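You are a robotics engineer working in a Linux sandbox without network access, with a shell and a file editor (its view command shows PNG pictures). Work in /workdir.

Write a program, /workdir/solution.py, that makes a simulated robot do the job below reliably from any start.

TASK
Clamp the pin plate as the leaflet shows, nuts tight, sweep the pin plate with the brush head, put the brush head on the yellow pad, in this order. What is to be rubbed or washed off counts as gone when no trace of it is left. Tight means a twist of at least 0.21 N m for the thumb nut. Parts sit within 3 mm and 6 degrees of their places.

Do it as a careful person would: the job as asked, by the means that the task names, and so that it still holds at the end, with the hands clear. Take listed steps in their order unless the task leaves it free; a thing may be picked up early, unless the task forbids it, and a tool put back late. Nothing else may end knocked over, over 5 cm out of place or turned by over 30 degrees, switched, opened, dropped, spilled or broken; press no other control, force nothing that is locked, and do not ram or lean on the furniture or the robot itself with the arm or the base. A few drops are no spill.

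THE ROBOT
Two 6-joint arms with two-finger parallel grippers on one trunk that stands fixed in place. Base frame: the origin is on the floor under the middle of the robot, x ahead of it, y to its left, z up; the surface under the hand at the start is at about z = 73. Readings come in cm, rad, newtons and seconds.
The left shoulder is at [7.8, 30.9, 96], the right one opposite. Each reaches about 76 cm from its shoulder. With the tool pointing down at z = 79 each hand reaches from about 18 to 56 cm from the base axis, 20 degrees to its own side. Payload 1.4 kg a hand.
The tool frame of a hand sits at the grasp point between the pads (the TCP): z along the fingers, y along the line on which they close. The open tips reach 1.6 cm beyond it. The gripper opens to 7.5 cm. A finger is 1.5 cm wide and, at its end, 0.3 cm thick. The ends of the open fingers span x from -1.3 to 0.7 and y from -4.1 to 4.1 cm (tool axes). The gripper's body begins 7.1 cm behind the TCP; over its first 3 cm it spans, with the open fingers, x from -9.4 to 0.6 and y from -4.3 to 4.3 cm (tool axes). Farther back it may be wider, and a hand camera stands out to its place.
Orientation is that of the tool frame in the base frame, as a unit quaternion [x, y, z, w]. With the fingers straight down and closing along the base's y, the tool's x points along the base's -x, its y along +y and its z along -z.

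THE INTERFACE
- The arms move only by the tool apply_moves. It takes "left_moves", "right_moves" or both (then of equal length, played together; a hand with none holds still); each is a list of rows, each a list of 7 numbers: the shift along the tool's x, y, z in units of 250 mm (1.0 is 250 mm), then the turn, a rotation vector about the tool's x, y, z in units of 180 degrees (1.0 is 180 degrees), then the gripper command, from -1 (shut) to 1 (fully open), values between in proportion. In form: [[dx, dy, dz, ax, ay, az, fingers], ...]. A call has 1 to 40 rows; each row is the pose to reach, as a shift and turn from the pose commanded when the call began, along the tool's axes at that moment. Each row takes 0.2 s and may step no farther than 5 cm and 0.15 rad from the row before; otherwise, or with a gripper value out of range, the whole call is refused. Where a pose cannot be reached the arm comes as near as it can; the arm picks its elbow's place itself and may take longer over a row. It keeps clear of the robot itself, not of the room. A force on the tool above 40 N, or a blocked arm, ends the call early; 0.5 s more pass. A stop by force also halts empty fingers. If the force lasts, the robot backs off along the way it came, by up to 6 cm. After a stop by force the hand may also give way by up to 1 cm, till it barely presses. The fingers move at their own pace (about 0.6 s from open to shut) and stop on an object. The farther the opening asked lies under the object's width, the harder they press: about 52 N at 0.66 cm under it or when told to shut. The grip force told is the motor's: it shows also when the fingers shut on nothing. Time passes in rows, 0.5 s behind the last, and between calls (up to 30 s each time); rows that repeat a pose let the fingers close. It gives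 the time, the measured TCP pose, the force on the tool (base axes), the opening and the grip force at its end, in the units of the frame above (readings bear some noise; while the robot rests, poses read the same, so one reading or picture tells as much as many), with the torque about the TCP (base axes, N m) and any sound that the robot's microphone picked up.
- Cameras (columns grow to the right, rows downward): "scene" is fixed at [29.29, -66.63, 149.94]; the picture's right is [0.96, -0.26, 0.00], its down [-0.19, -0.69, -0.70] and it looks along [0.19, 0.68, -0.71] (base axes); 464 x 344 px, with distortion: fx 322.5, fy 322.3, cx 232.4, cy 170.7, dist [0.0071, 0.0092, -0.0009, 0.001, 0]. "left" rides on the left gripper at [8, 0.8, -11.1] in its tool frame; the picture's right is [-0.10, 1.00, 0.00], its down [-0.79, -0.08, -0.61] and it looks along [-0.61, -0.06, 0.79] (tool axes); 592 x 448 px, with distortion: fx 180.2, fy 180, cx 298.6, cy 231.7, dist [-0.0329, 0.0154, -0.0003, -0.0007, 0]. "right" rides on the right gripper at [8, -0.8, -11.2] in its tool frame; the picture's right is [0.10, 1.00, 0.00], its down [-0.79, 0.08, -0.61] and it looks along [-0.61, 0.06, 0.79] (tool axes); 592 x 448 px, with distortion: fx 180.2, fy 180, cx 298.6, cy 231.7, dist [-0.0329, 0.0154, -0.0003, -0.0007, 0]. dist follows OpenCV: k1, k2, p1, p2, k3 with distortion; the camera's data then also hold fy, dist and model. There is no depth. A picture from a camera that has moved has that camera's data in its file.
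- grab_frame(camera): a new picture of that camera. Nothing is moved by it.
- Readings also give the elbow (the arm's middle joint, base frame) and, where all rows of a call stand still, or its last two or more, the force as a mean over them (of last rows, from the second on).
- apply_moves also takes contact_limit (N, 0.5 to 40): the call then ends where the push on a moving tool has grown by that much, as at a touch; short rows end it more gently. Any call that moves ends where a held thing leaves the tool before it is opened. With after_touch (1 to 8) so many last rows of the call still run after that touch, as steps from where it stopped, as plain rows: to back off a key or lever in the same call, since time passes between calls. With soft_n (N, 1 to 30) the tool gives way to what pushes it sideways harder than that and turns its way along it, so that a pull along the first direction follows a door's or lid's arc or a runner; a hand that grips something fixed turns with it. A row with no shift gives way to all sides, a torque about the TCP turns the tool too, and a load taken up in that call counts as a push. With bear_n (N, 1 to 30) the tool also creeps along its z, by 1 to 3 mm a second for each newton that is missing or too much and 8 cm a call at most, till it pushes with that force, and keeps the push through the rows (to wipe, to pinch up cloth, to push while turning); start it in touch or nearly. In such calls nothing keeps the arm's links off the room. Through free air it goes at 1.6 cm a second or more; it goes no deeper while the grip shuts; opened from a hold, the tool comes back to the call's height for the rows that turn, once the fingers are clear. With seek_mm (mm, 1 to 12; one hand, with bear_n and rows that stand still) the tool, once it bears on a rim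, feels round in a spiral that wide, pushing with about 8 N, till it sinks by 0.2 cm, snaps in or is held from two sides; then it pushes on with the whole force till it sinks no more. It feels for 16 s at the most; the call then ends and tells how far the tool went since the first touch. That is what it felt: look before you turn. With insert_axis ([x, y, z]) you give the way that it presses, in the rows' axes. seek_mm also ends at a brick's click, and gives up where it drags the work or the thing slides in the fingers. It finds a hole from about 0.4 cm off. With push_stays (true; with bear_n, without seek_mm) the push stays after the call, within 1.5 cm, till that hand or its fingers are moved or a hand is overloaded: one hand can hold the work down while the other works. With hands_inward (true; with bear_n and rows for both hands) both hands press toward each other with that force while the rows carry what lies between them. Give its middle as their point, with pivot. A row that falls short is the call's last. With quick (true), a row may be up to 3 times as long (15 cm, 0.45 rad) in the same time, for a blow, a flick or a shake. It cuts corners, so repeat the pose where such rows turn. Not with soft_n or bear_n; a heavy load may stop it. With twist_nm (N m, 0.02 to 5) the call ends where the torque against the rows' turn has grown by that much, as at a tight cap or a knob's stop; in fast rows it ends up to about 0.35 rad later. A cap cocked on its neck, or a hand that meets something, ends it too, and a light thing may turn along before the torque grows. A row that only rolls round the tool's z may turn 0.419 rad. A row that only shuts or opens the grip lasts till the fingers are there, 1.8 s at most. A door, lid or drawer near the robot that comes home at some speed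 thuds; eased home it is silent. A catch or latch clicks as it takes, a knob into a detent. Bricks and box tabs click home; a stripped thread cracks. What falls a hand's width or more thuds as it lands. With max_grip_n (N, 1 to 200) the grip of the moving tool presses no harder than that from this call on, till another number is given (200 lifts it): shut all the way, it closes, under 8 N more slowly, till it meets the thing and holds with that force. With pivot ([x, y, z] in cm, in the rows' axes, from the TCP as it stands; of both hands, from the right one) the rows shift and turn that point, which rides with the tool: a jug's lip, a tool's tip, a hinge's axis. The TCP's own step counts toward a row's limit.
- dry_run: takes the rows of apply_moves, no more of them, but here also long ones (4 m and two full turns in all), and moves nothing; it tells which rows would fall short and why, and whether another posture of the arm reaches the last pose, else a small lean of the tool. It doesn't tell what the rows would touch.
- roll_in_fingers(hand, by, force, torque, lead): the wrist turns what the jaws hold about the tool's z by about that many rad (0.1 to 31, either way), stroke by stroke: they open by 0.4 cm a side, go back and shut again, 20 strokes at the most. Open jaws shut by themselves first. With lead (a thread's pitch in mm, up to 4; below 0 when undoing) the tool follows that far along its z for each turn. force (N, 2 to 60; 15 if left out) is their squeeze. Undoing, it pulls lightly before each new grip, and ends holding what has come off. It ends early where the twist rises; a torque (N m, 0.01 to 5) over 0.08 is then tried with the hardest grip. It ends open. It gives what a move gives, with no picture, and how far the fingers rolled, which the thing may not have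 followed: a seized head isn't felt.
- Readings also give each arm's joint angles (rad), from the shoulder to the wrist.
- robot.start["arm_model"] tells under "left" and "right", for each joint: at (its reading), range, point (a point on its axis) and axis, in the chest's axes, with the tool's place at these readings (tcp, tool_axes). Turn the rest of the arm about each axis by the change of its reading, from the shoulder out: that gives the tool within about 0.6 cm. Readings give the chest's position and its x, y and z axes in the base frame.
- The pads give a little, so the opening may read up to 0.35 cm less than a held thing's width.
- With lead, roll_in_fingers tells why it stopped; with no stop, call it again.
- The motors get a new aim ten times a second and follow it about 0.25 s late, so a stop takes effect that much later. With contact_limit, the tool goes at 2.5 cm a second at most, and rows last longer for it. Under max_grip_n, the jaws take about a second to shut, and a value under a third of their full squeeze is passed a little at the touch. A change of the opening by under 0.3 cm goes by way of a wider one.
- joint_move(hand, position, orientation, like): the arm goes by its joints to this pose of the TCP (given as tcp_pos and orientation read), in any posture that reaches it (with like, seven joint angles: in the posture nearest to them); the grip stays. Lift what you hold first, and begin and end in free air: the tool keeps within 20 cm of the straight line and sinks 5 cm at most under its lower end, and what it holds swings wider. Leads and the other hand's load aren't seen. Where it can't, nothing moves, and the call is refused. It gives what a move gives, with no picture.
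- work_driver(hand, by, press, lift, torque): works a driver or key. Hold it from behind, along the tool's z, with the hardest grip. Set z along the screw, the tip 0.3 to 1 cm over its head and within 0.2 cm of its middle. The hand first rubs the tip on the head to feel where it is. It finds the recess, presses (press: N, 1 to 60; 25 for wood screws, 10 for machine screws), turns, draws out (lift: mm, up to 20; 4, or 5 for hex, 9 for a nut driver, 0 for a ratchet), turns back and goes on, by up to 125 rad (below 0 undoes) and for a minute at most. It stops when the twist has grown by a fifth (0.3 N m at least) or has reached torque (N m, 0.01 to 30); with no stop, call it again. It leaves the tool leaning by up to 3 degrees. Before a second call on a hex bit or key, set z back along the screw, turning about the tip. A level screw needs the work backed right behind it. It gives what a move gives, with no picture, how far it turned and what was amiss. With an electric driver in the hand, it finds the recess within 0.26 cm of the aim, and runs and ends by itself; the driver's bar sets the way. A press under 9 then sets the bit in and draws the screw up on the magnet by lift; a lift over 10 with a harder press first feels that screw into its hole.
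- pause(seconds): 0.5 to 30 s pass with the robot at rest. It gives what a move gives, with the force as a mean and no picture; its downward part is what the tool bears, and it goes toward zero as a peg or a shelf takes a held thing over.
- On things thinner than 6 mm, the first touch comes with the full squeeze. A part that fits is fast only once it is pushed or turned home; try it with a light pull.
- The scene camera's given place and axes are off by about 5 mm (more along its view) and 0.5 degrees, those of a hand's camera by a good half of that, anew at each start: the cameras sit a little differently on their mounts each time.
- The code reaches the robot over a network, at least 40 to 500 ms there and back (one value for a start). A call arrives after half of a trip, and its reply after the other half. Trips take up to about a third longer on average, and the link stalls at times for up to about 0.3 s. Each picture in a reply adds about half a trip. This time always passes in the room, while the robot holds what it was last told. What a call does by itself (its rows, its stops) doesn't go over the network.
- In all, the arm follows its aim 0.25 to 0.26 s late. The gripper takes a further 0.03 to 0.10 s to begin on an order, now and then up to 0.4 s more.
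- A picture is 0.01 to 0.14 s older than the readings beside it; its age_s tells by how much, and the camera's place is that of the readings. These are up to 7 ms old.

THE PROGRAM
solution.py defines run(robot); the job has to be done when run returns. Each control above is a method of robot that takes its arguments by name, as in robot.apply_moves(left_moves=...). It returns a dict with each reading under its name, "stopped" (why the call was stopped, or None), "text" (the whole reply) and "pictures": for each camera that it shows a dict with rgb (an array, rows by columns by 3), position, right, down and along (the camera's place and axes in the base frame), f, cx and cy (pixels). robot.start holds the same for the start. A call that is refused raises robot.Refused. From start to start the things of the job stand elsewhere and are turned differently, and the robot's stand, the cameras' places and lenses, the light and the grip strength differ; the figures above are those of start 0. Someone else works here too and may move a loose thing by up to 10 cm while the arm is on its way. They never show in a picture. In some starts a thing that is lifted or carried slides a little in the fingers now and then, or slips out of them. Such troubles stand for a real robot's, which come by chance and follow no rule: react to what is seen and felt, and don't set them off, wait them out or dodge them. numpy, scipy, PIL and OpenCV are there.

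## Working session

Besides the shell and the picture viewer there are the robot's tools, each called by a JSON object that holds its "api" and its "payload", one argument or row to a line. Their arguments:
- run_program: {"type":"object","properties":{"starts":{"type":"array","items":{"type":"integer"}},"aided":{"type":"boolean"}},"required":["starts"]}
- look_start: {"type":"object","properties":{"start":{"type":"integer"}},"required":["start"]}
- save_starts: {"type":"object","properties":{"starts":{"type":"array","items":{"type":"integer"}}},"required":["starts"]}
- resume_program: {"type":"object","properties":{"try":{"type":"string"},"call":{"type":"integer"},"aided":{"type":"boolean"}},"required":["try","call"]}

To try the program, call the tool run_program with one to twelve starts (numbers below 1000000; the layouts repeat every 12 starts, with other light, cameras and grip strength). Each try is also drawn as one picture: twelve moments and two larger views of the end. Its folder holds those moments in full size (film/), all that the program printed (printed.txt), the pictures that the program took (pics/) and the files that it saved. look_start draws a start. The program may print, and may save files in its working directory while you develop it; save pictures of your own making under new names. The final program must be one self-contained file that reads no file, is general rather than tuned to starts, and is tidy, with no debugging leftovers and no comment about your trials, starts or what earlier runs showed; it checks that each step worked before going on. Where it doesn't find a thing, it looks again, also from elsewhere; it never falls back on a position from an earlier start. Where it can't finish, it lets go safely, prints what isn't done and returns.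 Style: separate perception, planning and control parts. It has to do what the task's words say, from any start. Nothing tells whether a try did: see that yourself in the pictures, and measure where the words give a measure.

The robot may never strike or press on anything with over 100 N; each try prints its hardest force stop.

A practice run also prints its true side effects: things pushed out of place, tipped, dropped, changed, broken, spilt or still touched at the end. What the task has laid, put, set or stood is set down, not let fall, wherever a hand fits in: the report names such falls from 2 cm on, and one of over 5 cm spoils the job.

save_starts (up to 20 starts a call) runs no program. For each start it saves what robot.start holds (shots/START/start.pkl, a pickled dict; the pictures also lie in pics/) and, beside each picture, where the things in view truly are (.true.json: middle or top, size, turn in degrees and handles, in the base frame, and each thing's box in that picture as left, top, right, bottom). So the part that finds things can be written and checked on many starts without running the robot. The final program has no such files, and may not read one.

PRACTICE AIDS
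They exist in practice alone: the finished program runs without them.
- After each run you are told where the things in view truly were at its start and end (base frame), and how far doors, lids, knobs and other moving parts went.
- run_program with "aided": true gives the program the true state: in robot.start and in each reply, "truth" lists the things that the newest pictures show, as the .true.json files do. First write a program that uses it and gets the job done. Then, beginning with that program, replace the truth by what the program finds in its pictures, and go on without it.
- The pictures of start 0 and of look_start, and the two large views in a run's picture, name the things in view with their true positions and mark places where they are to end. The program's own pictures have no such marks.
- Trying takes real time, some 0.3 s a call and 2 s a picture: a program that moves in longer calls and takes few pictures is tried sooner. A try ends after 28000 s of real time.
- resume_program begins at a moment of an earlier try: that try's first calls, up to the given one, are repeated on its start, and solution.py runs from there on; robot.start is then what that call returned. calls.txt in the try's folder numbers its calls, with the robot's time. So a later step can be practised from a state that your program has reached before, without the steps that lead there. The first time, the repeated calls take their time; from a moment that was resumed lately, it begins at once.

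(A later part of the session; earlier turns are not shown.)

```bash
cd /workdir/dev; cat src/60_plan.py
```

```text
# --------------------------------------------------------------------------------------
# Planning: from where a part lies to where it belongs, and ways through the air.
# --------------------------------------------------------------------------------------

REGRASP_COST = 9.0
HEADROOM = 2.0
SWEEP_REACH = 5.0
ROLL_STEP = 0.13
NUT_LEVEL, THREAD_LENGTH, THREAD_PITCH = 4.65, 0.78, 0.125


@dataclass(eq=False)
class Goal:
    """Where a part belongs. It slides down by depth into the place, and is let go at drop above it.

    part is the one seen to be there, and felt tells that one was felt to go in.
    """
    kind: Kind
    pose: np.ndarray
    depth: float = 0.0
    drop: float = 0.0
    sway: float = 0.0
    part: Part = None
    felt: bool = False

    def takes(self, pose):
        """Whether a part at a pose is in this place."""
        steps = [step_between(self.pose, pose @ symmetry) for symmetry in symmetries(self.kind)]
        return any(length(step[:3]) < 0.25 and length(step[3:5]) < 0.06 and (self.kind.round or abs(step[5]) < 0.06) for step in steps)


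def on_stud(kind, stud, level, drop=0.0):
    pose = shift(*stud, BASE_TOP + level + kind.half[2]) @ turn("z", np.sign(stud[1]) * np.pi / 2)
    if kind is STRAP:
        pose = pose @ shift(-STRAP_STUD_HOLE[0])
    return Goal(kind, pose, STUD_TOP - BASE_TOP - level, drop)


def leaflet_steps():
    """The goals of each step of the leaflet."""
    def pegs(kind, holes):
        return [Goal(kind, seated(kind, hole), STEM) for hole in holes]

    return [pegs(BUTTON, BUTTON_HOLES), pegs(PIN, PIN_HOLES), pegs(STOP, STOP_HOLES), pegs(POST, HEEL_HOLES),
            [on_stud(SLEEVE, stud, 0.0) for stud in STUDS],
            [Goal(PLATE, shift(z=PLATE_TOP - PLATE.half[2]) @ turn("z", np.pi / 2), 1.5)],
            [on_stud(STRAP, stud, 2.95) for stud in STUDS],
            [on_stud(WASHER, stud, 4.15, drop=0.5) for stud in STUDS],
            [on_stud(NUT, stud, NUT_LEVEL + THREAD_LENGTH) for stud in STUDS]]


def sweeping_goal():
    return Goal(BRUSH, shift(z=PLATE_TOP + BRUSH.half[2]), sway=SWEEP_REACH)


def pad_goals():
    return [Goal(BRUSH, shift(*PAD.centre, PAD.top + BRUSH.half[2]) @ turn("z", heading)) for heading in np.radians((90, 75, 105, 0))]


@dataclass
class Move:
    """One pick and place. goal is None where the part is only put down to be taken anew."""
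    cost: float
    part: Part
    arm: int
    choice: int
    grip: np.ndarray
    width: float
    start: np.ndarray
    end: np.ndarray
    target: Site
    goal: Goal = None


@dataclass
class Shove:
    """Tool poses along which the shut fingers turn a part where it lies, and where it will end."""
    cost: float
    part: Part
    arm: int
    tools: np.ndarray
    end: np.ndarray


def cheapest_chain(source, stops, targets):
    """The cheapest sites from a source to a target, by way of two stops at most, with their cost."""
    def links(these, those):
        costs = np.array([site.costs.ravel() for site in those])
        usable = [np.isfinite(site.costs.ravel()) for site in these]
        return np.array([(site.costs.ravel()[use] + costs[:, use]).min(1, initial=np.inf) for site, use in zip(these, usable)])

    direct = links([source], targets)[0]
    best = (direct.min(), [source, targets[direct.argmin()]])
    if stops:
        there, onward = links([source], stops)[0] + REGRASP_COST, links(stops, targets)
        ends, onward = onward.argmin(1), onward.min(1)
        k = (there + onward).argmin()
        best = min(best, (there[k] + onward[k], [source, stops[k], targets[ends[k]]]), key=first)
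        if best[0] > there.min() + REGRASP_COST + onward.min():
            near, far = np.flatnonzero(np.isfinite(there)), np.flatnonzero(np.isfinite(onward))
            totals = there[near, None] + links([stops[j] for j in far], [stops[i] for i in near]).T + onward[far]
            i, j = np.unravel_index(totals.argmin(), totals.shape)
            chain = [source, stops[near[i]], stops[far[j]], targets[ends[far[j]]]]
            best = min(best, (totals[i, j] + REGRASP_COST, chain), key=first)
    return best


def first_move(part, source, stops, targets):
    """The first move of the cheapest chain whose grips are all clear of what stands around."""
    while targets:
        cost, chain = cheapest_chain(source, stops, targets)
        if not np.isfinite(cost):
            break
        settled = True
        for start, end in zip(chain, chain[1:]):
            order = np.argsort((start.costs + end.costs).min(0))
            if not (start.checked & end.checked)[order[0]]:
                settled = False
                start.check(order[:120])
                end.check(order[:120])
        if settled:
            target = chain[1]
            arm, grip = np.unravel_index((source.costs + target.costs).argmin(), source.costs.shape)
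            return Move(cost, part, arm, grip, source.grips[grip], source.widths[grip],
                        source.best_pose(arm, grip), target.best_pose(arm, grip), target)
    return None


def lying_at(pose, kind):
    """The pose brought down onto the floor."""
    return shift(z=-FLOOR.gap(pose, kind.rim)) @ pose


def free_spots(obstacles, radius, level, count):
    """Places at a level with room around them, spread out from the table's front edge on."""
    spots = corners(np.arange(-15.0, 11, 1.5), np.arange(-39.0, 40, 1.5), [0])
    around = spots[:, None] + np.vstack([ring(r, 0, 40) for r in np.arange(0.1, radius + 0.4, 0.4)])
    spots = spots[np.abs(obstacles.at(around) - level).max(1) < 0.05]
    chosen = []
    while len(spots) and len(chosen) < count:
        chosen.append(spots[0])
        spots = spots[length(spots - spots[0]) > 8.5]
    return chosen


def stopping_sites(kind, obstacles, models):
    """Places where a part can be put down in order to take it in another way."""
    holes = POST_RACK_HOLES if kind is POST else RACK_HOLES if kind in SOCKETS else []
    sites = [Site(kind, seated(kind, hole), STEM, obstacles, models, price=1.0)
             for hole in holes if obstacles.widened(1.5).at(hole) < RACK_TOP + 0.05]
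    spots = free_spots(obstacles, kind.radius + 0.7, MAT_TOP, 10)
    if kind in (BUTTON, PIN):
        spots += free_spots(obstacles, kind.radius + 0.5, BASE_TOP, 3)
    rests = [] if kind in SOCKETS else [np.eye(4)]
    rests += [] if kind in (PLATE, STRAP, WASHER) else [resting_turns(kind)[1]]
    for spot, rest in itertools.product(spots, rests):
        upright = rest[2, 2] > 0.5
        for heading in np.arange(1 if upright and kind.round else 12) * np.pi / 6:
            pose = lying_at(shift(*spot) @ turn("z", heading) @ rest, kind)
            sites.append(Site(kind, pose, 0.0, obstacles, models, price=0.0 if upright else 1.0))
    return sites


def resting_depth(kind, pose):
    """How far a part has to be drawn up to come free of a hole or a stud."""
    if length(pose[:2, 3] - STUDS).min() < 1:
        return max(STUD_TOP - pose[2, 3] + kind.half[2], 0.0)
    return float(np.clip(-FLOOR.gap(pose, kind.rim), 0, STEM))


class Planner:
    """Finds the next thing to do toward getting a part to a goal."""

    def __init__(self, scene, models):
        self.scene, self.models = scene, models

    def next_action(self, parts, goals):
        def cheapest(plan):
            return min(filter(None, map(plan, parts)), key=lambda action: action.cost, default=None)

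        move = cheapest(lambda part: self.move(part, goals, regrasp=False))
        if move and move.cost < REGRASP_COST + 3:
            return move
        return cheapest(lambda part: self.move(part, goals)) or cheapest(self.clearing) or cheapest(self.shove)

    def source(self, part, obstacles):
        return Site(part.kind, part.pose, resting_depth(part.kind, part.pose), obstacles, self.models)

    def move(self, part, goals, regrasp=True, source=None):
        kind, obstacles = part.kind, self.scene.relief(part)
        targets = {Site(kind, shift(z=goal.drop) @ goal.pose, goal.depth - goal.drop, obstacles, self.models,
                        sway=goal.sway): goal for goal in goals}
        stops = stopping_sites(kind, obstacles, self.models) if regrasp else []
        move = first_move(part, source or self.source(part, obstacles), stops, list(targets))
        if move:
            move.goal = targets.get(move.target)
        return move

    def onward(self, move, goals):
        """The next move for a part that is still held at the end of a move."""
        return self.move(move.part, goals, source=move.target.only(move.arm, move.choice))

    def unloading(self, model, part, hold):
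        """Poses on free places of the mat at which a held part can be let go, the best first."""
        kind, obstacles = part.kind, self.scene.relief(part)
        turns = turn("z", np.arange(12) * np.pi / 6) @ shift(*-part.pose[:3, 3]) @ part.pose
        spots = free_spots(obstacles, length(place(turns[0], kind.rim)[:, :2]).max() + (2.5 if kind.round else 0.7), MAT_TOP, 10)
        poses = np.array([lying_at(shift(*spot) @ turned_part, kind) for spot in spots for turned_part in turns]).reshape(-1, 4, 4)
        tools = poses @ inverse(hold)
        costs = (reach_costs(model, tools, 3.0) + crowding_costs(shift(z=0.7) @ tools, obstacles, kind.width, kind.width + JAW_PLAY)
                 + 0.03 * length(poses[:, :3, 3] - part.pose[:3, 3]))
        return poses[np.argsort(costs)[:np.isfinite(costs).sum()]]

    def holding_cost(self, part, obstacles):
        source = self.source(part, obstacles)
        move = first_move(part, source, [], [source])
        return move.cost / 2 if move else np.inf

    def clearing(self, part):
        """A move that takes away a loose part which keeps the hand from this one."""
        if np.isfinite(self.holding_cost(part, self.scene.relief(part))):
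            return None
        for other in sorted(self.scene.loose(), key=lambda other: length(other.pose[:3, 3] - part.pose[:3, 3]))[1:6]:
            if np.isfinite(self.holding_cost(part, self.scene.relief(part, other))):
                obstacles = self.scene.relief(other)
                sites = [site for site in stopping_sites(other.kind, obstacles, self.models)
                         if length(site.pose[:3, 3] - part.pose[:3, 3]) > 20]
                move = first_move(other, self.source(other, obstacles), [], sites)
                if move:
                    return move
        return None

    def shove(self, part):
        """A push near one end of a part that turns it to where the hand can take it."""
        kind, obstacles = part.kind, self.scene.relief(part)
        axis = 2 if kind.round else 0
        along = unit(part.pose[:3, axis] * (1, 1, 0))
        if abs(part.pose[2, axis]) > 0.5 or np.isfinite(self.holding_cost(part, obstacles)):
            return None
        shoves = []
        for end, side, angle in itertools.product((-1, 1), (-1, 1), np.radians((40, 60, 80))):
            push = side * np.cross(UP, along)
            pivot = shift(*(part.pose[:3, 3] - 0.45 * end * kind.half[axis] * along))
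            swings = pivot @ turn("z", end * side * np.linspace(0, angle, 12)) @ inverse(pivot)
            swept = place(swings @ part.pose, kind.rim)
            if (obstacles.at(swept) > np.maximum(swept[..., 2] + 0.3, obstacles.at(swept[0]).max() + 0.1)).any():
                continue
            final = swings[-1] @ part.pose
            if kind.reversible and not kind.round:
                final = lying_at(shift(*final[:3, 3]) @ turn("z", np.arctan2(final[1, 0], final[0, 0])), kind)
            holding = self.holding_cost(Part(kind, final), obstacles)
            touch = part.pose[:3, 3] + end * (kind.half[axis] - 0.9) * along - (kind.half[1] + 0.4) * push
            tips = np.vstack([touch - np.outer([1.0, 0.5], push), place(swings, touch)])
            tips[:, 2] = obstacles.widened(0.75).at(tips) + 0.3
            for arm, model in enumerate(self.models if np.isfinite(holding) else []):
                outward = tips[0] - model.shoulder()
                for lean in np.radians((0, 15, 25, 35, 45)):
                    turned_tool = tool_turn(np.arctan2(outward[1], outward[0]), lean)
                    tip = min(place(turned_tool, finger_pieces(0.0)[0]), key=lambda point: point[2])
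                    tools = shift(*(tips - tip).T) @ turned_tool
                    cost = (reach_costs(model, tools, 2.0) + crowding_costs(tools, obstacles, 0.0, 0.0)).max()
                    if np.isfinite(cost) and self.scene.relief().gap(tools[0], np.vstack(hand_points(0.0))) > 0.1:
                        shoves.append(Shove(cost + holding + angle + lean, part, arm, tools, final))
        return min(shoves, key=lambda shove: shove.cost, default=None)


def turned_about(centre, angles):
    """The motions that turn clockwise about the vertical through a point."""
    return shift(*centre) @ turn("z", -np.asarray(angles)) @ shift(*-centre)


def turning_stroke(model, centre):
    """The longest row of tool poses within easy reach that turn a nut. The tool leans no more than it must."""
    strokes = []
    for lean in np.radians((0, 5, 10, 15)):
        start = shift(*centre + 0.25 * UP) @ tool_turn(0, lean) @ shift(*-PINCH)
        tools = turned_about(centre, np.arange(0, 4 * np.pi, ROLL_STEP)) @ start
        joints = model.joints_at(shift(z=1.0) @ tools)
        stops = np.flatnonzero(np.r_[True, (slack_of(joints) < LEAST_SLACK) | (joints[:, 2] < 0.7), True])
        longest = np.diff(stops).argmax()
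        strokes.append((np.diff(stops).max() - 50 * lean, tools[stops[longest]:stops[longest + 1] - 1]))
    return max(strokes, key=first)[1]


def route(model, start, end, points, obstacles):
    """Joint angles along a way that leaves and enters two tool poses upright and keeps above the obstacles."""
    def column(pose, height):
        return model.joints_near(shift(z=np.linspace(0, height, int(height / 0.5) + 2)) @ pose)

    ends = model.joints_near(np.array([start, end]))
    count = int(np.abs(ends[1] - ends[0]).max() / 0.02) + 3
    direct = model.frames(np.linspace(*ends, count))[6]
    inward = unit((model.shoulder() - direct[:, :3, 3]) * (1, 1, 0)) * np.sin(np.linspace(0, np.pi, count))[:, None]
    apart = np.maximum(np.abs(np.arange(count) - np.arange(count)[:, None]) - 5, 0)
    ways = []
    for pull in (0, 4, 8, 14, 20):
        lift = np.zeros(count)
        for _ in range(5):
            joints = model.joints_near(shift(*(pull * inward + lift[:, None] * UP).T) @ direct)
            lack = HEADROOM - obstacles.widened(1.5).gap(model.frames(joints)[6], points)
            if lack.max() < 0.3:
                break
            lift = np.clip((lift + np.maximum(lack, 0) - 0.3 * apart).max(1), 0, 20)
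        ways.append((lift.max() + 0.6 * pull + 10 * max(lack.max() - 0.3, 0), lack.max(), lift, joints))
        if ways[-1][0] < 0.6 * pull + 6:
            break
    _, lack, lift, joints = min(ways, key=first)
    if lack > HEADROOM - 0.5:
        return None
    return [column(direct[0], lift[0]), joints, column(direct[-1], lift[-1])[::-1]]
```

```bash
cd /workdir/dev; cat src/70_arm.py; cat src/50_scene.py
```

```text
# --------------------------------------------------------------------------------------
# Control: one arm, moved in bench coordinates.
# --------------------------------------------------------------------------------------

GRIP_FORCE = 50
FRICTION_LAG = np.array([0.15, 0.15, 0.2, 0.01, 0.01, 0.01])


class Setback(Exception):
    """A step did not go as planned."""


def thinned(poses, stride, swing):
    """As few of a dense row of poses as keep the steps between them within limits."""
    kept = [poses[0]]
    for pose, following in zip(poses, poses[1:]):
        step = step_between(kept[-1], following)
        if length(step[:3]) > stride or length(step[3:]) > swing:
            kept.append(pose)
    return kept[1:] + [poses[-1]]


def nearest_on(way, pose):
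    """The pose on a way through poses that is most like the given one."""
    poses = [way[0]] + [step for pair in zip(way, way[1:]) for step in straight_path(*pair, 0.05, 0.01)]
    return min(poses, key=lambda step: length(step_between(step, pose) * (1, 1, 1, 5, 5, 5)))


class Arm:
    """Moves a hand to true places on the bench, and takes pictures with its camera.

    command is what the motors would read if the hand came to rest under the last order.
    held is the part in the fingers, and hold its pose in the tool frame. idle_twists are
    the twists that the wrist has shown while it turned a free nut.
    """

    def __init__(self, robot, side, bench):
        self.robot, self.side = robot, side
        self.model = ArmModel(side, bench)
        self.take(robot.start)
        self.command, self.grip = self.reading, 1.0
        self.held, self.hold = None, None
        self.parked, self.idle_twists = False, [0.05]

    def take(self, reply):
        side = self.side
        self.reply = reply
        self.reading = make_pose(reply[side + "_tcp_pos"], Rotation.from_quat(reply[side + "_orientation"]).as_matrix())
        self.opening = reply[side + "_opening"]

    @property
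    def tool(self):
        return self.model.tool(self.reading)

    @property
    def held_pose(self):
        return self.tool @ self.hold

    @property
    def twist(self):
        """The torque (N m) against a clockwise turn about the vertical."""
        return self.reply[self.side + "_moment"][2]

    @property
    def empty(self):
        """Whether the shut fingers have nothing between them."""
        return self.opening < 0.15

    def sight(self):
        """The direction in which the hand's camera sees the held part, within the plane of the pads."""
        return self.tool[:3, :3] @ unit((self.hold - self.model.mount())[:3, 3] * (1, 0, 1))

    def holding_at(self, pose):
        """The tool pose that puts the held part at a pose."""
        return pose @ inverse(self.hold)

    def carry(self, part, hold=None):
        self.held, self.hold = part, hold
        self.model.load = part.kind.mass if part else 0.0

    def points(self, opening=None):
        """Points on the hand and on what it holds, in the tool frame."""
        hand = hand_points(round(self.opening if opening is None else opening, 1))
        return np.vstack(hand + ([place(self.hold, self.held.kind.rim)] if self.held else []))

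    def send(self, readings, **options):
        """Plays rows given as readings to reach. Tells whether all of them ran."""
        for start in range(0, len(readings), 40):
            way = np.array([self.command, *readings[start:start + 40]])
            steps = inverse(self.command) @ way[1:]
            rows = np.c_[steps[:, :3, 3] / 25, vector_of(steps) / np.pi, np.full(len(steps), self.grip)]
            try:
                self.take(self.robot.apply_moves(**{self.side + "_moves": rows.tolist()}, **options))
            except self.robot.Refused as refusal:
                raise Setback(f"a move was refused: {refusal}") from refusal
            if self.reply["stopped"]:
                self.command = nearest_on(way, self.reading)
                self.drop_lag()
                return False
            self.command = way[-1]
        return True

    def drop_lag(self):
        """Takes into the next moves as much of the hand's lag as the joints' friction cannot explain."""
        lag = step_between(self.command, self.reading)
        self.command = nudged(self.command, lag - np.clip(lag, -FRICTION_LAG, FRICTION_LAG))

    def rows_through(self, readings, stride, swing=0.14):
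        rows = [self.command]
        for reading in readings:
            rows += straight_path(rows[-1], reading, stride, swing)
        return rows[1:]

    def move(self, *tools, stride=1.0, **options):
        """Goes along straight lines through true tool poses."""
        return self.send(self.rows_through(self.model.reading_for(np.array(tools)), stride), **options)

    def travel(self, end, obstacles, opening=None):
        """Goes to a tool pose by a way that keeps clear of the obstacles."""
        points = self.points() if opening is None else np.vstack([self.points(), self.points(opening)])
        legs = route(self.model, self.tool, end, points, obstacles)
        if legs is None:
            raise Setback(f"the {self.side} hand has no free way")
        self.follow(legs, opening)

    def follow(self, legs, opening=None):
        """Goes along the legs of a route."""
        if opening is not None:
            self.grip = 2 * opening / FULL_OPENING - 1
        readings = []
        for joints, stride in zip(legs, (2.0, 3.5, 2.0)):
            readings += thinned(joint_frames(self.side, joints)[6], stride, 0.13)
        self.parked = False
        if not self.send(self.rows_through(readings + readings[-1:], 4.0)):
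            raise Setback(f"the {self.side} hand was stopped on its way")
        self.drop_lag()

    def settle(self, tool, point, tolerance, **options):
        """Comes down to a tool pose till a point of the tool frame is on its mark. Tells whether nothing stopped it."""
        for _ in range(4):
            above = self.model.reading_for(shift(z=[1.0, 0.0]) @ tool)
            rows = self.rows_through(above[:1], 1.2) + straight_path(*above, 0.35, 1.0)
            if not self.send(rows, **options):
                return False
            miss = place(self.tool, point) - place(tool, point)
            note("   settle", miss=miss * 10)  #D
            self.command = shift(*0.7 * (self.reading - self.command)[:3, 3]) @ self.command
            if length(miss * (1, 1, 0.6)) < tolerance:
                break
        return True

    def wait(self):
        self.take(self.robot.pause(seconds=0.8))

    def shut(self, force=GRIP_FORCE):
        self.grip = -1.0
        self.send([self.command], max_grip_n=force)

    def open(self, opening):
        self.grip = 2 * min(opening / FULL_OPENING, 1) - 1
        self.send([self.command] * 2)

    def pieces(self):
        """The hand as convex pieces on the bench."""
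        return [place(self.tool, piece) for piece in hand_pieces(self.opening)]

    def register(self, picture, parts=(), other_hand=()):
        """The view of a picture taken at the present reading."""
        view = View(picture)
        if self.model.calibrations < 5 and not self.held:
            self.model.calibrate(view, self.opening)
        view.pose = self.model.mount()
        view.covered = view.mask(finger_pieces(self.opening, FINGER_OUTLINE) + finger_pieces(self.opening)[1::2] + HAND_BODY[:2], 1)
        clutter = STUD_SOLIDS + [piece for part in parts for piece in part.solid] + list(other_hand)
        view.placed = self.model.register(view, self.reading, clutter)
        view.tool = view.pose @ inverse(self.model.mount())
        view.covered |= view.mask(other_hand, 1)
        view.backdrop = [part for part in parts if part.fitted]
        keep(self, view, picture, other_hand)  #D
        return view

    def look(self, parts=(), other_hand=()):
        """A view from the hand's camera. One in which the bench is not recognised is taken again."""
        for _ in range(3):
            view = self.register(self.robot.grab_frame(camera=self.side)["pictures"][self.side], parts, other_hand)
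            if view.placed:
                break
        return view


def first_bench_pose(start):
    views = [View(start["pictures"]["scene"])]
    for side in SIDES:
        view = View(start["pictures"][side], CAMERA_MOUNT[side])
        view.covered = view.mask(hand_pieces(start[side + "_opening"])[:6], 6)
        view.pose = View(start["pictures"][side]).pose
        views.append(view)
    return locate_bench(views)


# --------------------------------------------------------------------------------------
# Perception: what is known to be on the bench.
# --------------------------------------------------------------------------------------

def levelled(kind, pose):
    """The pose turned into the nearest one in which the part lies level."""
    axis = pose[:3, 2]
    wanted = np.sign(axis[2]) * UP if abs(axis[2]) > 0.7 else unit(axis * (1, 1, 0))
    pose = nudged(pose, np.r_[0, 0, 0, vector_between(axis, wanted)])
    if not kind.round:
        pose = nudged(pose, np.r_[0, 0, 0, vector_between(pose[:3, 0], pose[:3, 0] * (1, 1, 0))])
    return pose


class Scene:
    """The furnishings, and the parts whose places are known."""

    def __init__(self):
        self.furnishings, self.parts = [], []

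    def loose(self):
        return [part for part in self.parts if not part.fitted]

    def missing(self):
        """How many parts of each kind have no known place."""
        counts = {kind: kind.count - sum(part.kind is kind for part in self.parts) for kind in KINDS}
        return {kind: count for kind, count in counts.items() if count}

    def complete(self, kind):
        return sum(part.fitted and part.kind is kind for part in self.parts) == kind.count

    def solids(self, *without):
        return STUD_SOLIDS + [piece for part in self.parts if part not in without for piece in part.solid]

    def relief(self, *without):
        return FLOOR.covered_with(self.furnishings + self.solids(*without))

    def support(self):
        """What a loose part can lie on."""
        return FLOOR.covered_with([part.solid[0] for part in self.parts if part.fitted and part.kind is PLATE])

    def search(self, views, around=None):
        """Looks for the missing parts in views: everywhere, or within a hand's move around a place."""
        region = TABLE.covers(Relief.PLACES) & (Relief.PLACES[..., 0] < 32) & (np.abs(Relief.PLACES[..., 1]) < 60)
        region &= NOTHING.covered_with(self.furnishings).widened(0.6).heights < -1
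        if around is not None:
            region &= length(Relief.PLACES - around[:2]) < 16
        search = Search(views, self.support(), FLOOR.covered_with(self.furnishings + STUD_SOLIDS), self.parts)
        for kind, count in self.missing().items():
            self.parts += search.find(kind, count, region)

    def close_search(self, part, views):
        """A search in which the hand and the other parts hide what they stand in front of."""
        search = Search(views, self.support(), self.relief(part))
        foot = place(part.pose, part.kind.rim)[:, 2].min()
        others = [piece for other in self.parts if other is not part for piece in other.solid if piece[:, 2].max() > foot + 0.3]
        for view, hidden in zip(views, search.hidden):
            distance = length((part.pose[:3, 3] - view.eye)[:2])
            hidden |= view.mask([piece for piece in others if length((piece.mean(0) - view.eye)[:2]) < distance], 1)
        return search

    def refit(self, part, views):
        """Fits a loose part anew to close views. Tells whether it is still about where it was."""
        kind, search = part.kind, self.close_search(part, views)
        guesses = [(levelled(kind, part.pose), True)]
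        if length(step_between(guesses[0][0], part.pose)[3:]) > 0.05:
            guesses.append((part.pose, False))
        if kind is PIN and abs(part.pose[2, 2]) < 0.7:
            guesses += [(pose @ turn("x", np.pi), level) for pose, level in guesses]
        merit, pose = search.best_of(kind, guesses)
        note("refit", kind.name, f"merit {merit:.2f}", step=step_between(part.pose, pose), pose=pose, kind=kind)  #D
        if merit < 0.6 or search.rating(kind, pose) < 0.15:
            return False
        part.pose = search.right_way_round(kind, pose) if kind is STRAP else pose
        return True

    def vanished(self, view, around):
        """The loose parts near a place that a view shows to be no longer where they were."""
        gone = []
        for part in self.loose():
            if length(part.pose[:3, 3] - around) < 15 and not part.confirmed:
                search = self.close_search(part, [view])
                if view.shows(place(part.pose, part.kind.rim), search.hidden[0]).mean() > 0.7:
                    rating = search.rating(part.kind, part.pose)
                    if rating < 0.25: note("   low", part.kind.name, f"{rating:.2f}", pose=part.pose, kind=part.kind)  #D
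                    if rating < -0.1:
                        gone.append(part)
        return gone

    def shown(self, part, views, faintly=False):
        """Whether views show a part where it is thought to be."""
        kind, pose, search = part.kind, part.pose, self.close_search(part, views)
        sights = search.sights(kind, pose)
        fitted = fit_outline(kind, pose, doubt(0.2, 0.01, 0.01, 0.1), sights, (3, 2, 1.5, 1))
        rating, agreement = search.rating(kind, fitted), outline_agreement(kind, fitted, sights)
        note("sits", kind.name, f"rating {rating:.2f} agreement {agreement:.2f}", step=step_between(pose, fitted), pose=pose, kind=kind)  #D
        clear = rating + agreement > 0.1 if faintly else rating > 0 and agreement > 0.3
        return bool(clear and length(fitted[:3, 3] - pose[:3, 3]) < 0.3)


def height_on_stud(goal, view):
    """How far above its seat a view shows a round part on its stud."""
    heights = np.arange(-0.2, goal.depth, 0.05)
    return max(heights[outline_scores(view, goal.kind, goal.pose, heights[:, None] * UP).argmax()], 0.0)


def outline_scores(view, kind, pose, offsets):
    """How much speaks for a part's outline in a view, for each of some shifts of its pose."""
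    points, normals = silhouette(view, kind.solid(pose), 1.0)
    points = points + offsets[:, None]
    pixels = view.project(points)
    evidence = functools.reduce(np.maximum, [view.colours.evidence(tint) for tint in kind.filling])
    inside, outside = (view.sample(view.image, pixels + side * normals) for side in (-1.0, 1.0))
    contrast = np.minimum(length((inside - outside) / (inside + outside + 20)) / 0.2, 1)
    ending = view.sample(evidence, pixels - 1.5 * normals) - view.sample(evidence, pixels + 1.5 * normals)
    return ((contrast - 0.5 + 0.3 * ending) * view.shows(points, view.covered)).sum(1)


def fit_in_hand(kind, hold, views):
    """Where a part lies in the fingers of the first view's hand, given where it was thought to.

    The hand's own camera cannot tell a slide along its line of sight: that is left to the other view.
    """
    tool = views[0].tool
    sight = unit((hold[:3, 3] - place(inverse(tool), views[0].eye)) * (1, 0, 1))
    axes = tool[:3, :3] @ np.array([np.cross((0, 1, 0), sight), (0, 1, 0), sight]).T
    spread = np.kron(np.eye(2), axes) @ np.diag(np.square((0.15, 0.04, 0.05, 0.015, 0.06, 0.015))) @ np.kron(np.eye(2), axes).T
    steps = np.arange(-8, 9) * 0.1

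    def merits(pose, across):
        slides, step = corners(across, [0], steps) @ axes.T, step_between(tool @ hold, pose)
        unlikely = np.log1p(length(step[:3] + slides) ** 2 / 0.15 ** 2 + length(step[3:]) ** 2 / 0.04 ** 2)
        own, *others = [outline_scores(view, kind, pose, slides).reshape(len(across), -1) for view in views]
        return own.max(1).repeat(len(steps)) + np.ravel(sum(others)) - 3.0 * unlikely, slides

    guesses = []
    for swing in np.radians(np.arange(-36, 37, 6)):
        pose = tool @ shift(*PINCH) @ turn("y", swing) @ shift(*-PINCH) @ hold
        scores, slides = merits(pose, steps)
        guesses.append((scores.max(), shift(*slides[scores.argmax()]) @ pose))
    sights = [(view, view.covered) for view in views]
    guesses = [tool @ hold] + [pose for _, pose in sorted(guesses, key=first, reverse=True)[:3]]
    fits = [fit_outline(kind, guess, spread, sights) for guess in guesses]
    pose = max(fits, key=lambda pose: merits(pose, [0])[0][len(steps) // 2])
    note("  in hand", len(views), [float(round(outline_agreement(kind, pose, [sight]), 2)) for sight in sights], step=step_between(hold, inverse(tool) @ pose), pose=pose, kind=kind)  #D
    return inverse(tool) @ pose




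def plate_shades(view):
    """The log brightness of the clamped plate's top between its pins; not a number where it is hidden."""
    places = np.stack(np.meshgrid(np.arange(-2.5, 2.51, 0.1), np.arange(-5.2, 5.21, 0.1), [PLATE_TOP]), -1)[:, :, 0]
    light = np.log(view.sample(view.image, view.project(places)).mean(-1) + 12)
    shades = cv2.GaussianBlur(cv2.morphologyEx(light, cv2.MORPH_OPEN, np.ones((7, 7), np.uint8)), (0, 0), 3)
    return np.where(view.shows(places, view.covered), shades, np.nan)


def unevenness(shades):
    """How far the lightest place stands out."""
    return np.nanmax(shades) - np.nanmedian(shades)
```

```bash
cd /workdir/dev; cat src/80_job.py
```

```text
# --------------------------------------------------------------------------------------
# Control: looking, picking and placing with two hands.
# --------------------------------------------------------------------------------------

# Places of the left hand for looking over the bench, as x, y, z, heading and lean in degrees.
SURVEY = [(-12, 30, 19, 0, 5), (-10, 43, 18, 25, 5), (-2, 28, 18, 70, 10), (-3, 38, 18, 10, 30),
          (-2, 18, 18, -20, 35), (2, 12, 18, -80, 20), (-14, 14, 20, -70, 5)]
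PARKING = (-17, 44, 22, 20, 0)
# How far a held part may lie from where it is seen: along the camera's line of sight, and along the jaws.
UNSEEN_SLIDES = [(0, 0), (0, 0), (0, 0.16), (0, -0.16), *[(sign * along, 0) for along in (0.28, 0.56, 0.8) for sign in (-1, 1)]]


def stance(side, x, y, z, heading, lean):
    """A tool pose given for the left hand, mirrored for the right one."""
    sign = 1 if side == "left" else -1
    return shift(x, sign * y, z) @ tool_turn(np.radians(sign * heading), np.radians(lean))


def clear_above(tool, points, obstacles):
    """The tool pose raised till the points are well above the obstacles."""
    return shift(z=max(1.2 - obstacles.widened(1.0).gap(tool, points), 0.0)) @ tool


class Hands:
    """Both arms, and what they know of the bench."""

    def __init__(self, robot):
        bench = first_bench_pose(robot.start)
        self.arms = [Arm(robot, side, bench) for side in SIDES]
        self.scene = Scene()
        self.planner = Planner(self.scene, [arm.model for arm in self.arms])
        self.first_views = [arm.register(robot.start["pictures"][arm.side]) for arm in self.arms]
        self.lenses = dict(zip(self.arms, self.first_views))
        self.surveys, self.searched = 0, False

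    def other(self, arm):
        return self.arms[1 - self.arms.index(arm)]

    def look(self, arm):
        for holder in self.arms:
            if holder.held:
                holder.held.pose = holder.held_pose
        return arm.look(self.scene.parts, [] if self.other(arm).parked else self.other(arm).pieces())

    def travel(self, arm, tool, opening=None):
        """Brings a hand to a tool pose, after the other one has made room."""
        self.park(self.other(arm))
        arm.travel(tool, self.scene.relief(arm.held), opening)

    def park(self, arm):
        if not arm.parked:
            arm.travel(stance(arm.side, *PARKING), self.scene.relief(arm.held))
            arm.parked = True

    def withdraw(self, arm):
        """Draws the hand straight up."""
        tool = arm.tool
        tools = straight_path(tool, clear_above(tool, arm.points(), self.scene.relief(arm.held)), 1.0, 1.0)
        joints = arm.model.joints_near(np.array(tools + tools[-1:]))
        arm.send(arm.rows_through(joint_frames(arm.side, joints)[6], 1.5))
        arm.drop_lag()

    def watch(self, arm, lowest):
        """Brings the free hand to where it sees the part that a hand holds, and leaves room down to a tool pose."""
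        watcher, part = self.other(arm), Part(arm.held.kind, arm.held_pose)
        balls = arm_balls(arm.model, arm.model.joints_at(np.array([arm.tool, lowest])))
        legs = watching_way(watcher.model, watcher.tool, self.lenses[watcher], part, arm.pieces(), arm.sight(), balls, self.scene.relief())
        if legs:
            watcher.follow(legs, FULL_OPENING)

    def look_with_both(self, arm):
        views = [self.look(arm)]
        if not self.other(arm).parked:
            views += [view for view in [self.look(self.other(arm))] if view.placed]
        return views

    def survey(self):
        """Looks over the whole bench for the parts that are missing, from other places each time."""
        views, self.first_views = self.first_views, []
        offset = self.surveys % 3 * np.array([-2.0, 3.0, 0.0, 12.0, 0.0]) * (-1) ** (self.surveys * np.array([0, 1, 0, 1, 0]))
        for arm in self.arms[::-1]:
            for place_of_hand in SURVEY:
                self.travel(arm, stance(arm.side, *(place_of_hand + offset)), FULL_OPENING)
                views.append(self.look(arm))
        views = [view for view in views if view.placed]
        self.scene.furnishings = self.scene.furnishings or find_furnishings(views)
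        self.scene.search(views)
        self.surveys, self.searched = self.surveys + 1, True
        for p in self.scene.loose(): note("found", p.kind.name, f"{p.merit:.2f}", pose=p.pose, kind=p.kind, quiet=p.merit > .85)  #D
        note("!surveyed", {k.name: n for k, n in self.scene.missing().items()})  #D

    def look_around(self, arm, spot):
        """Views of a spot from several sides."""
        views = []
        outward = spot - arm.model.shoulder()
        for swing in np.radians((-50, 0, 50)):
            heading = np.arctan2(outward[1], outward[0]) + swing
            tools = np.array([shift(*spot[:2], 13) @ turn("z", heading) @ shift(-back) @ tool_turn(0, lean)
                              for back in (6, 10, 14, 18, 22) for lean in (0.1, 0.35, 0.6)])
            tools = tools[slack_of(arm.model.joints_at(tools)) > 0.2]
            if len(tools):
                self.travel(arm, clear_above(tools[0], arm.points(FULL_OPENING), self.scene.relief().widened(1.5)), FULL_OPENING)
                views.append(self.look(arm))
        return [view for view in views if view.placed]

    def seek(self, arm, parts, views=None):
        """Forgets where parts were, and looks for them nearby."""
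        spot = parts[0].pose[:3, 3]
        views = views or self.look_around(arm, spot)
        self.scene.parts = [part for part in self.scene.parts if part not in parts]
        self.scene.search(views, spot)
        self.searched = False
        for part, found in itertools.product(parts, self.scene.loose()):
            if found.kind is part.kind and length(found.pose[:3, 3] - part.pose[:3, 3]) < 0.4:
                found.confirmed = True
        note("!sought", [p.kind.name for p in parts], spot.round(1), {k.name: n for k, n in self.scene.missing().items()})  #D
        for p in self.scene.loose():  #D
            if p.kind in [q.kind for q in parts]: note("found", p.kind.name, f"{p.merit:.2f}", p.confirmed, pose=p.pose, kind=p.kind)  #D

    def pick(self, arm, move):
        part, opening = move.part, move.width + JAW_PLAY
        variant = inverse(part.pose) @ move.start
        planned = move.start @ move.grip
        self.travel(arm, clear_above(planned, arm.points(opening), self.scene.relief()), opening)
        views = [self.look(arm)]
        gone = self.scene.vanished(views[0], part.pose[:3, 3])
        if not (self.scene.refit(part, views) or part.confirmed or part in gone):
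            gone.insert(0, part)
        if gone:
            self.seek(arm, gone)
            raise Setback("something has moved")
        tool = part.pose @ variant @ move.grip
        change = step_between(planned, tool)
        if length(change[:3]) > 0.4 or length(change[3:]) > 0.15:
            raise Setback(f"the {part.kind.name} lies otherwise than it seemed")

        arm.settle(shift(z=-0.7) @ clear_above(tool, arm.points(opening), self.scene.relief()), PINCH, 0.2)
        arm.settle(tool, PINCH, 0.18, contact_limit=10)
        views.append(self.look(arm))
        if not (self.scene.refit(part, views) or part.confirmed):
            self.withdraw(arm)
            self.seek(arm, [part])
            raise Setback(f"the {part.kind.name} is not between the fingers")
        tool = part.pose @ variant @ move.grip
        note("at grasp", step=step_between(tool, arm.tool))  #D
        if length(place(tool, PINCH) - place(arm.tool, PINCH)) > 0.22:
            arm.settle(tool, PINCH, 0.18, contact_limit=10)
            note("corrected", step=step_between(tool, arm.tool))  #D

        hold = inverse(move.grip)
        slide = step_between(hold, inverse(arm.tool) @ part.pose @ variant)
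        arm.shut()
        note("shut", arm.opening, move.width)  #D
        if abs(arm.opening + 0.1 - move.width) > 0.45 or length(slide[:3]) > 0.6:
            arm.open(opening)
            self.withdraw(arm)
            self.seek(arm, [part])
            raise Setback(f"the fingers did not shut on the {part.kind.name}")
        arm.carry(part, nudged(hold, slide * (1, 0, 1, 0, 1, 0)))
        part.confirmed = False
        arm.move(shift(z=resting_depth(part.kind, part.pose) + 1.5) @ arm.tool, stride=0.8)

    def check_grip(self, arm):
        """Ends the present action if the part is no longer between the fingers."""
        if arm.empty:
            part = arm.held
            part.pose = arm.held_pose
            arm.carry(None)
            self.withdraw(arm)
            self.seek(arm, [part])
            raise Setback(f"the {part.kind.name} slipped out of the fingers")

    def carry_over(self, arm, pose):
        """Carries the held part to just above a pose."""
        self.check_grip(arm)
        self.travel(arm, clear_above(arm.holding_at(pose), arm.points(), self.scene.relief(arm.held)))
        self.check_grip(arm)

    def bring_down(self, arm, pose, depth):
        """Lowers the held part toward a pose till it bears. Returns how far above the pose it stays."""
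        def left():
            return arm.held_pose[2, 3] - pose[2, 3]

        rim = depth + np.arange(0.25, -0.35, -0.08) if depth else []
        heights = np.r_[rim, np.arange(depth - 0.6, 0.3, -0.4), np.arange(0.2, -0.6, -0.1)]
        arm.send(arm.rows_through(arm.model.reading_for(arm.holding_at(shift(z=heights) @ pose)), 1.0), contact_limit=5)
        note("lowered", f"left {left():.2f}", bool(arm.reply["stopped"]), arm.reply[arm.side + "_force"], step=step_between(pose, arm.held_pose))  #D
        for _ in range(3):
            before = left()
            if not 0.25 < before < depth - 0.4:
                break
            heights = np.arange(before, -0.5, -0.15)
            rocking = turn("z", np.arange(len(heights)) * 1.2) @ turn("x", 0.02) @ turn("z", np.arange(len(heights)) * -1.2)
            middle = shift(*pose[:3, 3])
            poses = shift(z=heights) @ middle @ rocking @ inverse(middle) @ pose
            arm.send(arm.rows_through(arm.model.reading_for(arm.holding_at(poses)), 1.0), contact_limit=14)
            note("rocked", f"left {left():.2f}", bool(arm.reply["stopped"]), arm.reply[arm.side + "_force"], step=step_between(pose, arm.held_pose))  #D
            if left() > before - 0.1:
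                break
        return left()

    def lower(self, arm, pose, depth):
        """Tries till the held part has gone into its place. The height of each touch guides the next try."""
        kind = arm.held.kind
        enough = np.clip(depth - 0.7, 0.4, 1.5 if kind.round else 0.4) if depth else 0.7
        slides, rise = list(np.array(UNSEEN_SLIDES) @ (arm.sight(), arm.tool[:3, 1])), 0.0
        for _ in range(8):
            self.check_grip(arm)
            arm.hold = fit_in_hand(kind, arm.hold, self.look_with_both(arm))
            slide = slides.pop(np.argmin([abs(slide[2] - rise) / 0.12 + length(slide) / 0.3 for slide in slides]))
            aim = shift(*-slide) @ pose
            tip = place(arm.hold @ inverse(pose), pose[:3, 3] - kind.half[2] * UP)
            arm.settle(arm.holding_at(shift(z=depth + 0.35) @ aim), tip, 0.09 if depth else 0.25)
            left = self.bring_down(arm, aim, depth)
            self.check_grip(arm)
            if left < enough:
                return
            rise = depth - left + slide[2] - 0.05 if abs(depth - left) < 0.6 else 0.0
            arm.move(arm.holding_at(shift(z=max(left, depth) + 1.3) @ aim), stride=0.8)
        raise Setback(f"the {kind.name} does not go into its place")

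    def let_go(self, arm, pose):
        """Opens the fingers from a part that now rests at a pose, and draws them away."""
        arm.open(arm.opening + 0.1 + JAW_PLAY)
        arm.held.pose = pose
        arm.carry(None)
        self.withdraw(arm)

    def put(self, arm, move):
        part, site, goal = move.part, move.target, move.goal
        self.carry_over(arm, shift(z=site.depth + 0.3) @ move.end)
        self.watch(arm, move.end @ move.grip)
        self.lower(arm, move.end, site.depth)
        self.let_go(arm, goal.pose if goal else site.pose)
        views = self.look_with_both(arm)
        if not goal:
            if not self.scene.refit(part, views):
                self.seek(arm, [part])
            return
        goal.felt = True
        if not self.scene.shown(part, views):
            views = self.look_around(arm, part.pose[:3, 3])
            if not self.scene.shown(part, views):
                self.seek(arm, [part], views)
                raise Setback(f"the {part.kind.name} is not in its place")
        part.fitted, goal.part = True, part

    def set_down(self, arm):
        """Empties a hand onto a free place of the mat, or else onto what is below it."""
        arm.wait()
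        self.check_grip(arm)
        self.withdraw(arm)
        part = arm.held
        part.pose = arm.held_pose
        for pose in self.planner.unloading(arm.model, part, arm.hold)[:1]:
            self.carry_over(arm, pose)
        drop = self.scene.relief(part).gap(arm.held_pose, part.kind.rim) + 0.8
        arm.move(shift(z=-drop) @ arm.tool, stride=0.3, contact_limit=5)
        note("!set down", part.kind.name, pose=arm.held_pose, kind=part.kind)  #D
        self.let_go(arm, arm.held_pose)
        self.seek(arm, [part])

    def shove(self, arm, shove):
        part, before = shove.part, shove.part.pose
        self.travel(arm, clear_above(shove.tools[0], arm.points(0.0), self.scene.relief()), 0.0)
        if self.scene.refit(part, [self.look(arm)]) or part.confirmed:
            tools = shift(*(part.pose - before)[:2, 3]) @ shove.tools
            arm.settle(shift(z=1.5) @ tools[0], PINCH, 0.12)
            arm.move(*tools, stride=0.4, contact_limit=10)
            note("!shoved", arm.reply["stopped"], step=step_between(tools[-1], arm.tool))  #D
            part.pose = shove.end
            self.withdraw(arm)
        self.seek(arm, [part])


# --------------------------------------------------------------------------------------
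# Control: turning the nuts, and sweeping.
# --------------------------------------------------------------------------------------

NUT_OPENING = 4.8
TIGHT_TWIST = 0.29
SWEEP_PRESS = 0.6


def draw_tight(arm, start, centre):
    """Turns a gripped nut on in small steps. Tells whether it has taken the full twist beyond the idle one."""
    twists, idle = [], np.median(arm.idle_twists)
    for angle in np.arange(0.05, 1.8, 0.05):
        arm.move(turned_about(centre, angle) @ start)
        twists.append(arm.twist - idle)
        twist = np.median(twists[-3:])
        if len(twists) > 2 and twist > TIGHT_TWIST:
            note("!tight", np.round(twists, 2), f"idle {idle:.2f}")  #D
            return True
        if angle > 0.5 and twist < 0.08:
            break
    note("!not tight", np.round(twists, 2), f"idle {idle:.2f}")  #D
    return False


def tighten(hands, nut):
    """Runs a nut down its thread stroke by stroke, and draws it tight."""
    seat = on_stud(NUT, nut.pose[:2, 3], NUT_LEVEL)
    arm, stroke = max(((arm, turning_stroke(arm.model, seat.pose[:3, 3])) for arm in hands.arms), key=lambda way: len(way[1]))
    stroke = shift(z=-THREAD_PITCH * ROLL_STEP * np.arange(len(stroke)) / (2 * np.pi)) @ stroke
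    hands.travel(arm, shift(z=3) @ stroke[0], NUT_OPENING)
    seated = np.allclose(nut.pose, seat.pose)
    note("== TIGHTEN", arm.side, len(stroke))  #D
    for _ in range(4 + int(1.5 * THREAD_LENGTH / np.ptp(stroke[:, 2, 3]))):
        height = height_on_stud(seat, hands.look(arm))
        note("!h%.2f" % height, pose=shift(z=height) @ seat.pose, kind=NUT)  #D
        tools = shift(z=0.0 if seated else height) @ stroke
        arm.settle(tools[0], PINCH, 0.25)
        arm.shut(GRIP_FORCE if seated else 18)
        gripped, tight = abs(arm.opening - NUT.width) < 0.5, False
        if gripped and seated:
            seated = tight = draw_tight(arm, tools[0], seat.pose[:3, 3])
        elif gripped:
            free = arm.move(*tools, twist_nm=0.12)
            note("turned", free, arm.twist, arm.opening)  #D
            arm.idle_twists += [arm.twist] * (free and height > 0.15)
            seated = not free or height == 0
        arm.open(NUT_OPENING)
        if tight or not gripped:
            break
        done = np.argmin([length(step_between(tool, arm.tool)[3:]) for tool in tools])
        arm.move(*(shift(z=np.linspace(0, 1, done + 1)) @ tools[done::-1]))
        arm.drop_lag()
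    hands.withdraw(arm)
    if not tight or height > 0.35:
        raise Setback("a thumb nut does not come tight")
    nut.pose = seat.pose


def sweep(hands, arm, pose):
    """Brushes the plate from end to end, round by round, till the dust is gone and its look no longer changes."""
    def over(y, z):
        return arm.holding_at(shift(y=y, z=z) @ pose)

    def inspect():
        hands.carry_over(arm, shift(y=10 if arm.side == "left" else -10, z=6) @ pose)
        view = hands.look(arm)
        view.covered |= view.mask(arm.held.solid, 6)
        return plate_shades(view)

    lags = {-1: np.zeros(3), 1: np.zeros(3)}
    shades = [inspect()]
    for _ in range(7):
        hands.carry_over(arm, pose)
        arm.hold = fit_in_hand(BRUSH, arm.hold, [hands.look(arm)])
        arm.settle(over(0, 0.8), PINCH, 0.25)
        arm.move(over(0, -SWEEP_PRESS), stride=0.2)
        for end in (-1, 1, -1, 1, -1, 1, -1):
            aim = shift(y=end * SWEEP_REACH, z=-SWEEP_PRESS) @ pose
            if not arm.move(arm.holding_at(shift(*-lags[end]) @ aim)):
                raise Setback("the brush head was stopped")
            note("   pass", arm.held_pose[:3, 3], arm.reply[arm.side + "_force"])  #D
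            lags[end] = np.clip(lags[end] + 0.7 * (arm.held_pose - aim)[:3, 3] * (1, 1, 0), -1.5, 1.5)
        hands.look(arm); note("   brush", pose=arm.held_pose, kind=BRUSH)  #D
        arm.move(over(0, 3))
        arm.drop_lag()
        shades.append(inspect())
        note("!dust %.2f change %.2f" % (unevenness(shades[-1]), unevenness(shades[-2] - shades[-1])))  #D
        if len(shades) > 3 and unevenness(shades[-2] - shades[-1]) < 0.08 and unevenness(shades[-1]) < 0.3:
            return
    raise Setback("the dust does not come off the pin plate")


# --------------------------------------------------------------------------------------
# Control: the job, step by step.
# --------------------------------------------------------------------------------------

class Job:
    def __init__(self, robot):
        self.hands = Hands(robot)
        self.scene, self.planner = self.hands.scene, self.hands.planner
        self.leaflet, self.pad, self.swept = leaflet_steps(), pad_goals(), False

    def steps(self):
        """What is to be done, in order, each with a try at it that tells whether it is done."""
        fitting = [(f"fit each {goals[0].kind.name}", functools.partial(self.fit, goals)) for goals in self.leaflet]
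        return fitting + [("tighten the thumb nuts", self.tighten_nuts), ("sweep the pin plate", self.sweep_plate),
                          ("put the brush head on the pad", functools.partial(self.fit, self.pad)),
                          ("take the hands away", self.stand_clear)]

    def persist(self, attempt, tries=20):
        """Repeats a try, each time with empty hands, till it tells that it is done. Tells whether it did."""
        for _ in range(tries):
            try:
                for arm in self.hands.arms:
                    if arm.held:
                        self.hands.set_down(arm)
                checkpoint(self)  #D
                if attempt():
                    return True
            except Setback as setback:
                print(f"Setback: {setback}.")
                note("SETBACK", setback)  #D
        return False

    def take_stock(self, goals):
        """Looks for the parts that are missing, and counts those as fitted that turn out to be in their places."""
        kind, scene = goals[0].kind, self.scene
        if scene.missing() and not (self.hands.searched and any(part.kind is kind for part in scene.loose())):
            self.hands.survey()
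        for goal in goals:
            if goal.felt and not goal.part and kind in scene.missing():
                part, arm = Part(kind, goal.pose), self.hands.arms[int(goal.pose[1, 3] < 0)]
                part.merit = 0  #D
                scene.parts += [part] * scene.shown(part, self.hands.look_around(arm, goal.pose[:3, 3]), faintly=True)
            for part in scene.loose():
                if part.kind is kind and not goal.part and not goal.sway and goal.takes(part.pose):
                    note("!claimed", kind.name, pose=part.pose, kind=kind)  #D
                    part.fitted, goal.part = True, part

    def fetch(self, goals):
        """Does the next thing toward some goals. Returns the move if a hand now holds a part for one of them."""
        kind = goals[0].kind
        action = self.planner.next_action([part for part in self.scene.loose() if part.kind is kind], goals)
        describe(action)  #D
        if action is None:
            self.scene.parts = [part for part in self.scene.parts if part.fitted or part.kind is not kind]
            raise Setback(f"no {kind.name} was found that a hand can take")
        arm = self.hands.arms[action.arm]
        if isinstance(action, Shove):
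            return self.hands.shove(arm, action)
        self.hands.pick(arm, action)
        return action if action.goal else self.hands.put(arm, action)

    def fit(self, goals):
        """Works toward having every part of a kind at one of the goals. Tells whether all are."""
        if not self.scene.complete(goals[0].kind):
            self.take_stock(goals)
        if not self.scene.complete(goals[0].kind):
            move = self.fetch([goal for goal in goals if not goal.part])
            if move:
                self.hands.put(self.hands.arms[move.arm], move)
        return self.scene.complete(goals[0].kind)

    def tighten_nuts(self):
        first_nut, second_nut = (goal.part for goal in self.leaflet[-1])
        for nut in (first_nut, second_nut, first_nut):
            tighten(self.hands, nut)
        return True

    def sweep_plate(self):
        """Sweeps the plate, and takes the brush head on toward the pad while it is in the hand."""
        if not self.swept:
            self.take_stock([sweeping_goal()])
            move = self.fetch([sweeping_goal()])
            if move:
                arm = self.hands.arms[move.arm]
                sweep(self.hands, arm, move.end)
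                self.swept = True
                move = self.planner.onward(move, self.pad)
                describe(move)  #D
                if move:
                    self.hands.put(arm, move)
        return self.swept

    def stand_clear(self):
        for arm in self.hands.arms:
            self.hands.park(arm)
        return True


def run(robot):
    job = Job(robot)
    steps = job.steps()
    while steps and job.persist(steps[0][1]):
        steps.pop(0)
    if steps:
        job.persist(job.stand_clear, tries=4)
        print("Not done: " + "; ".join(name for name, _ in steps[:-1] or steps) + ".")
    else:
        print("Done: the plate is clamped and swept, and the brush head is on the pad.")
```

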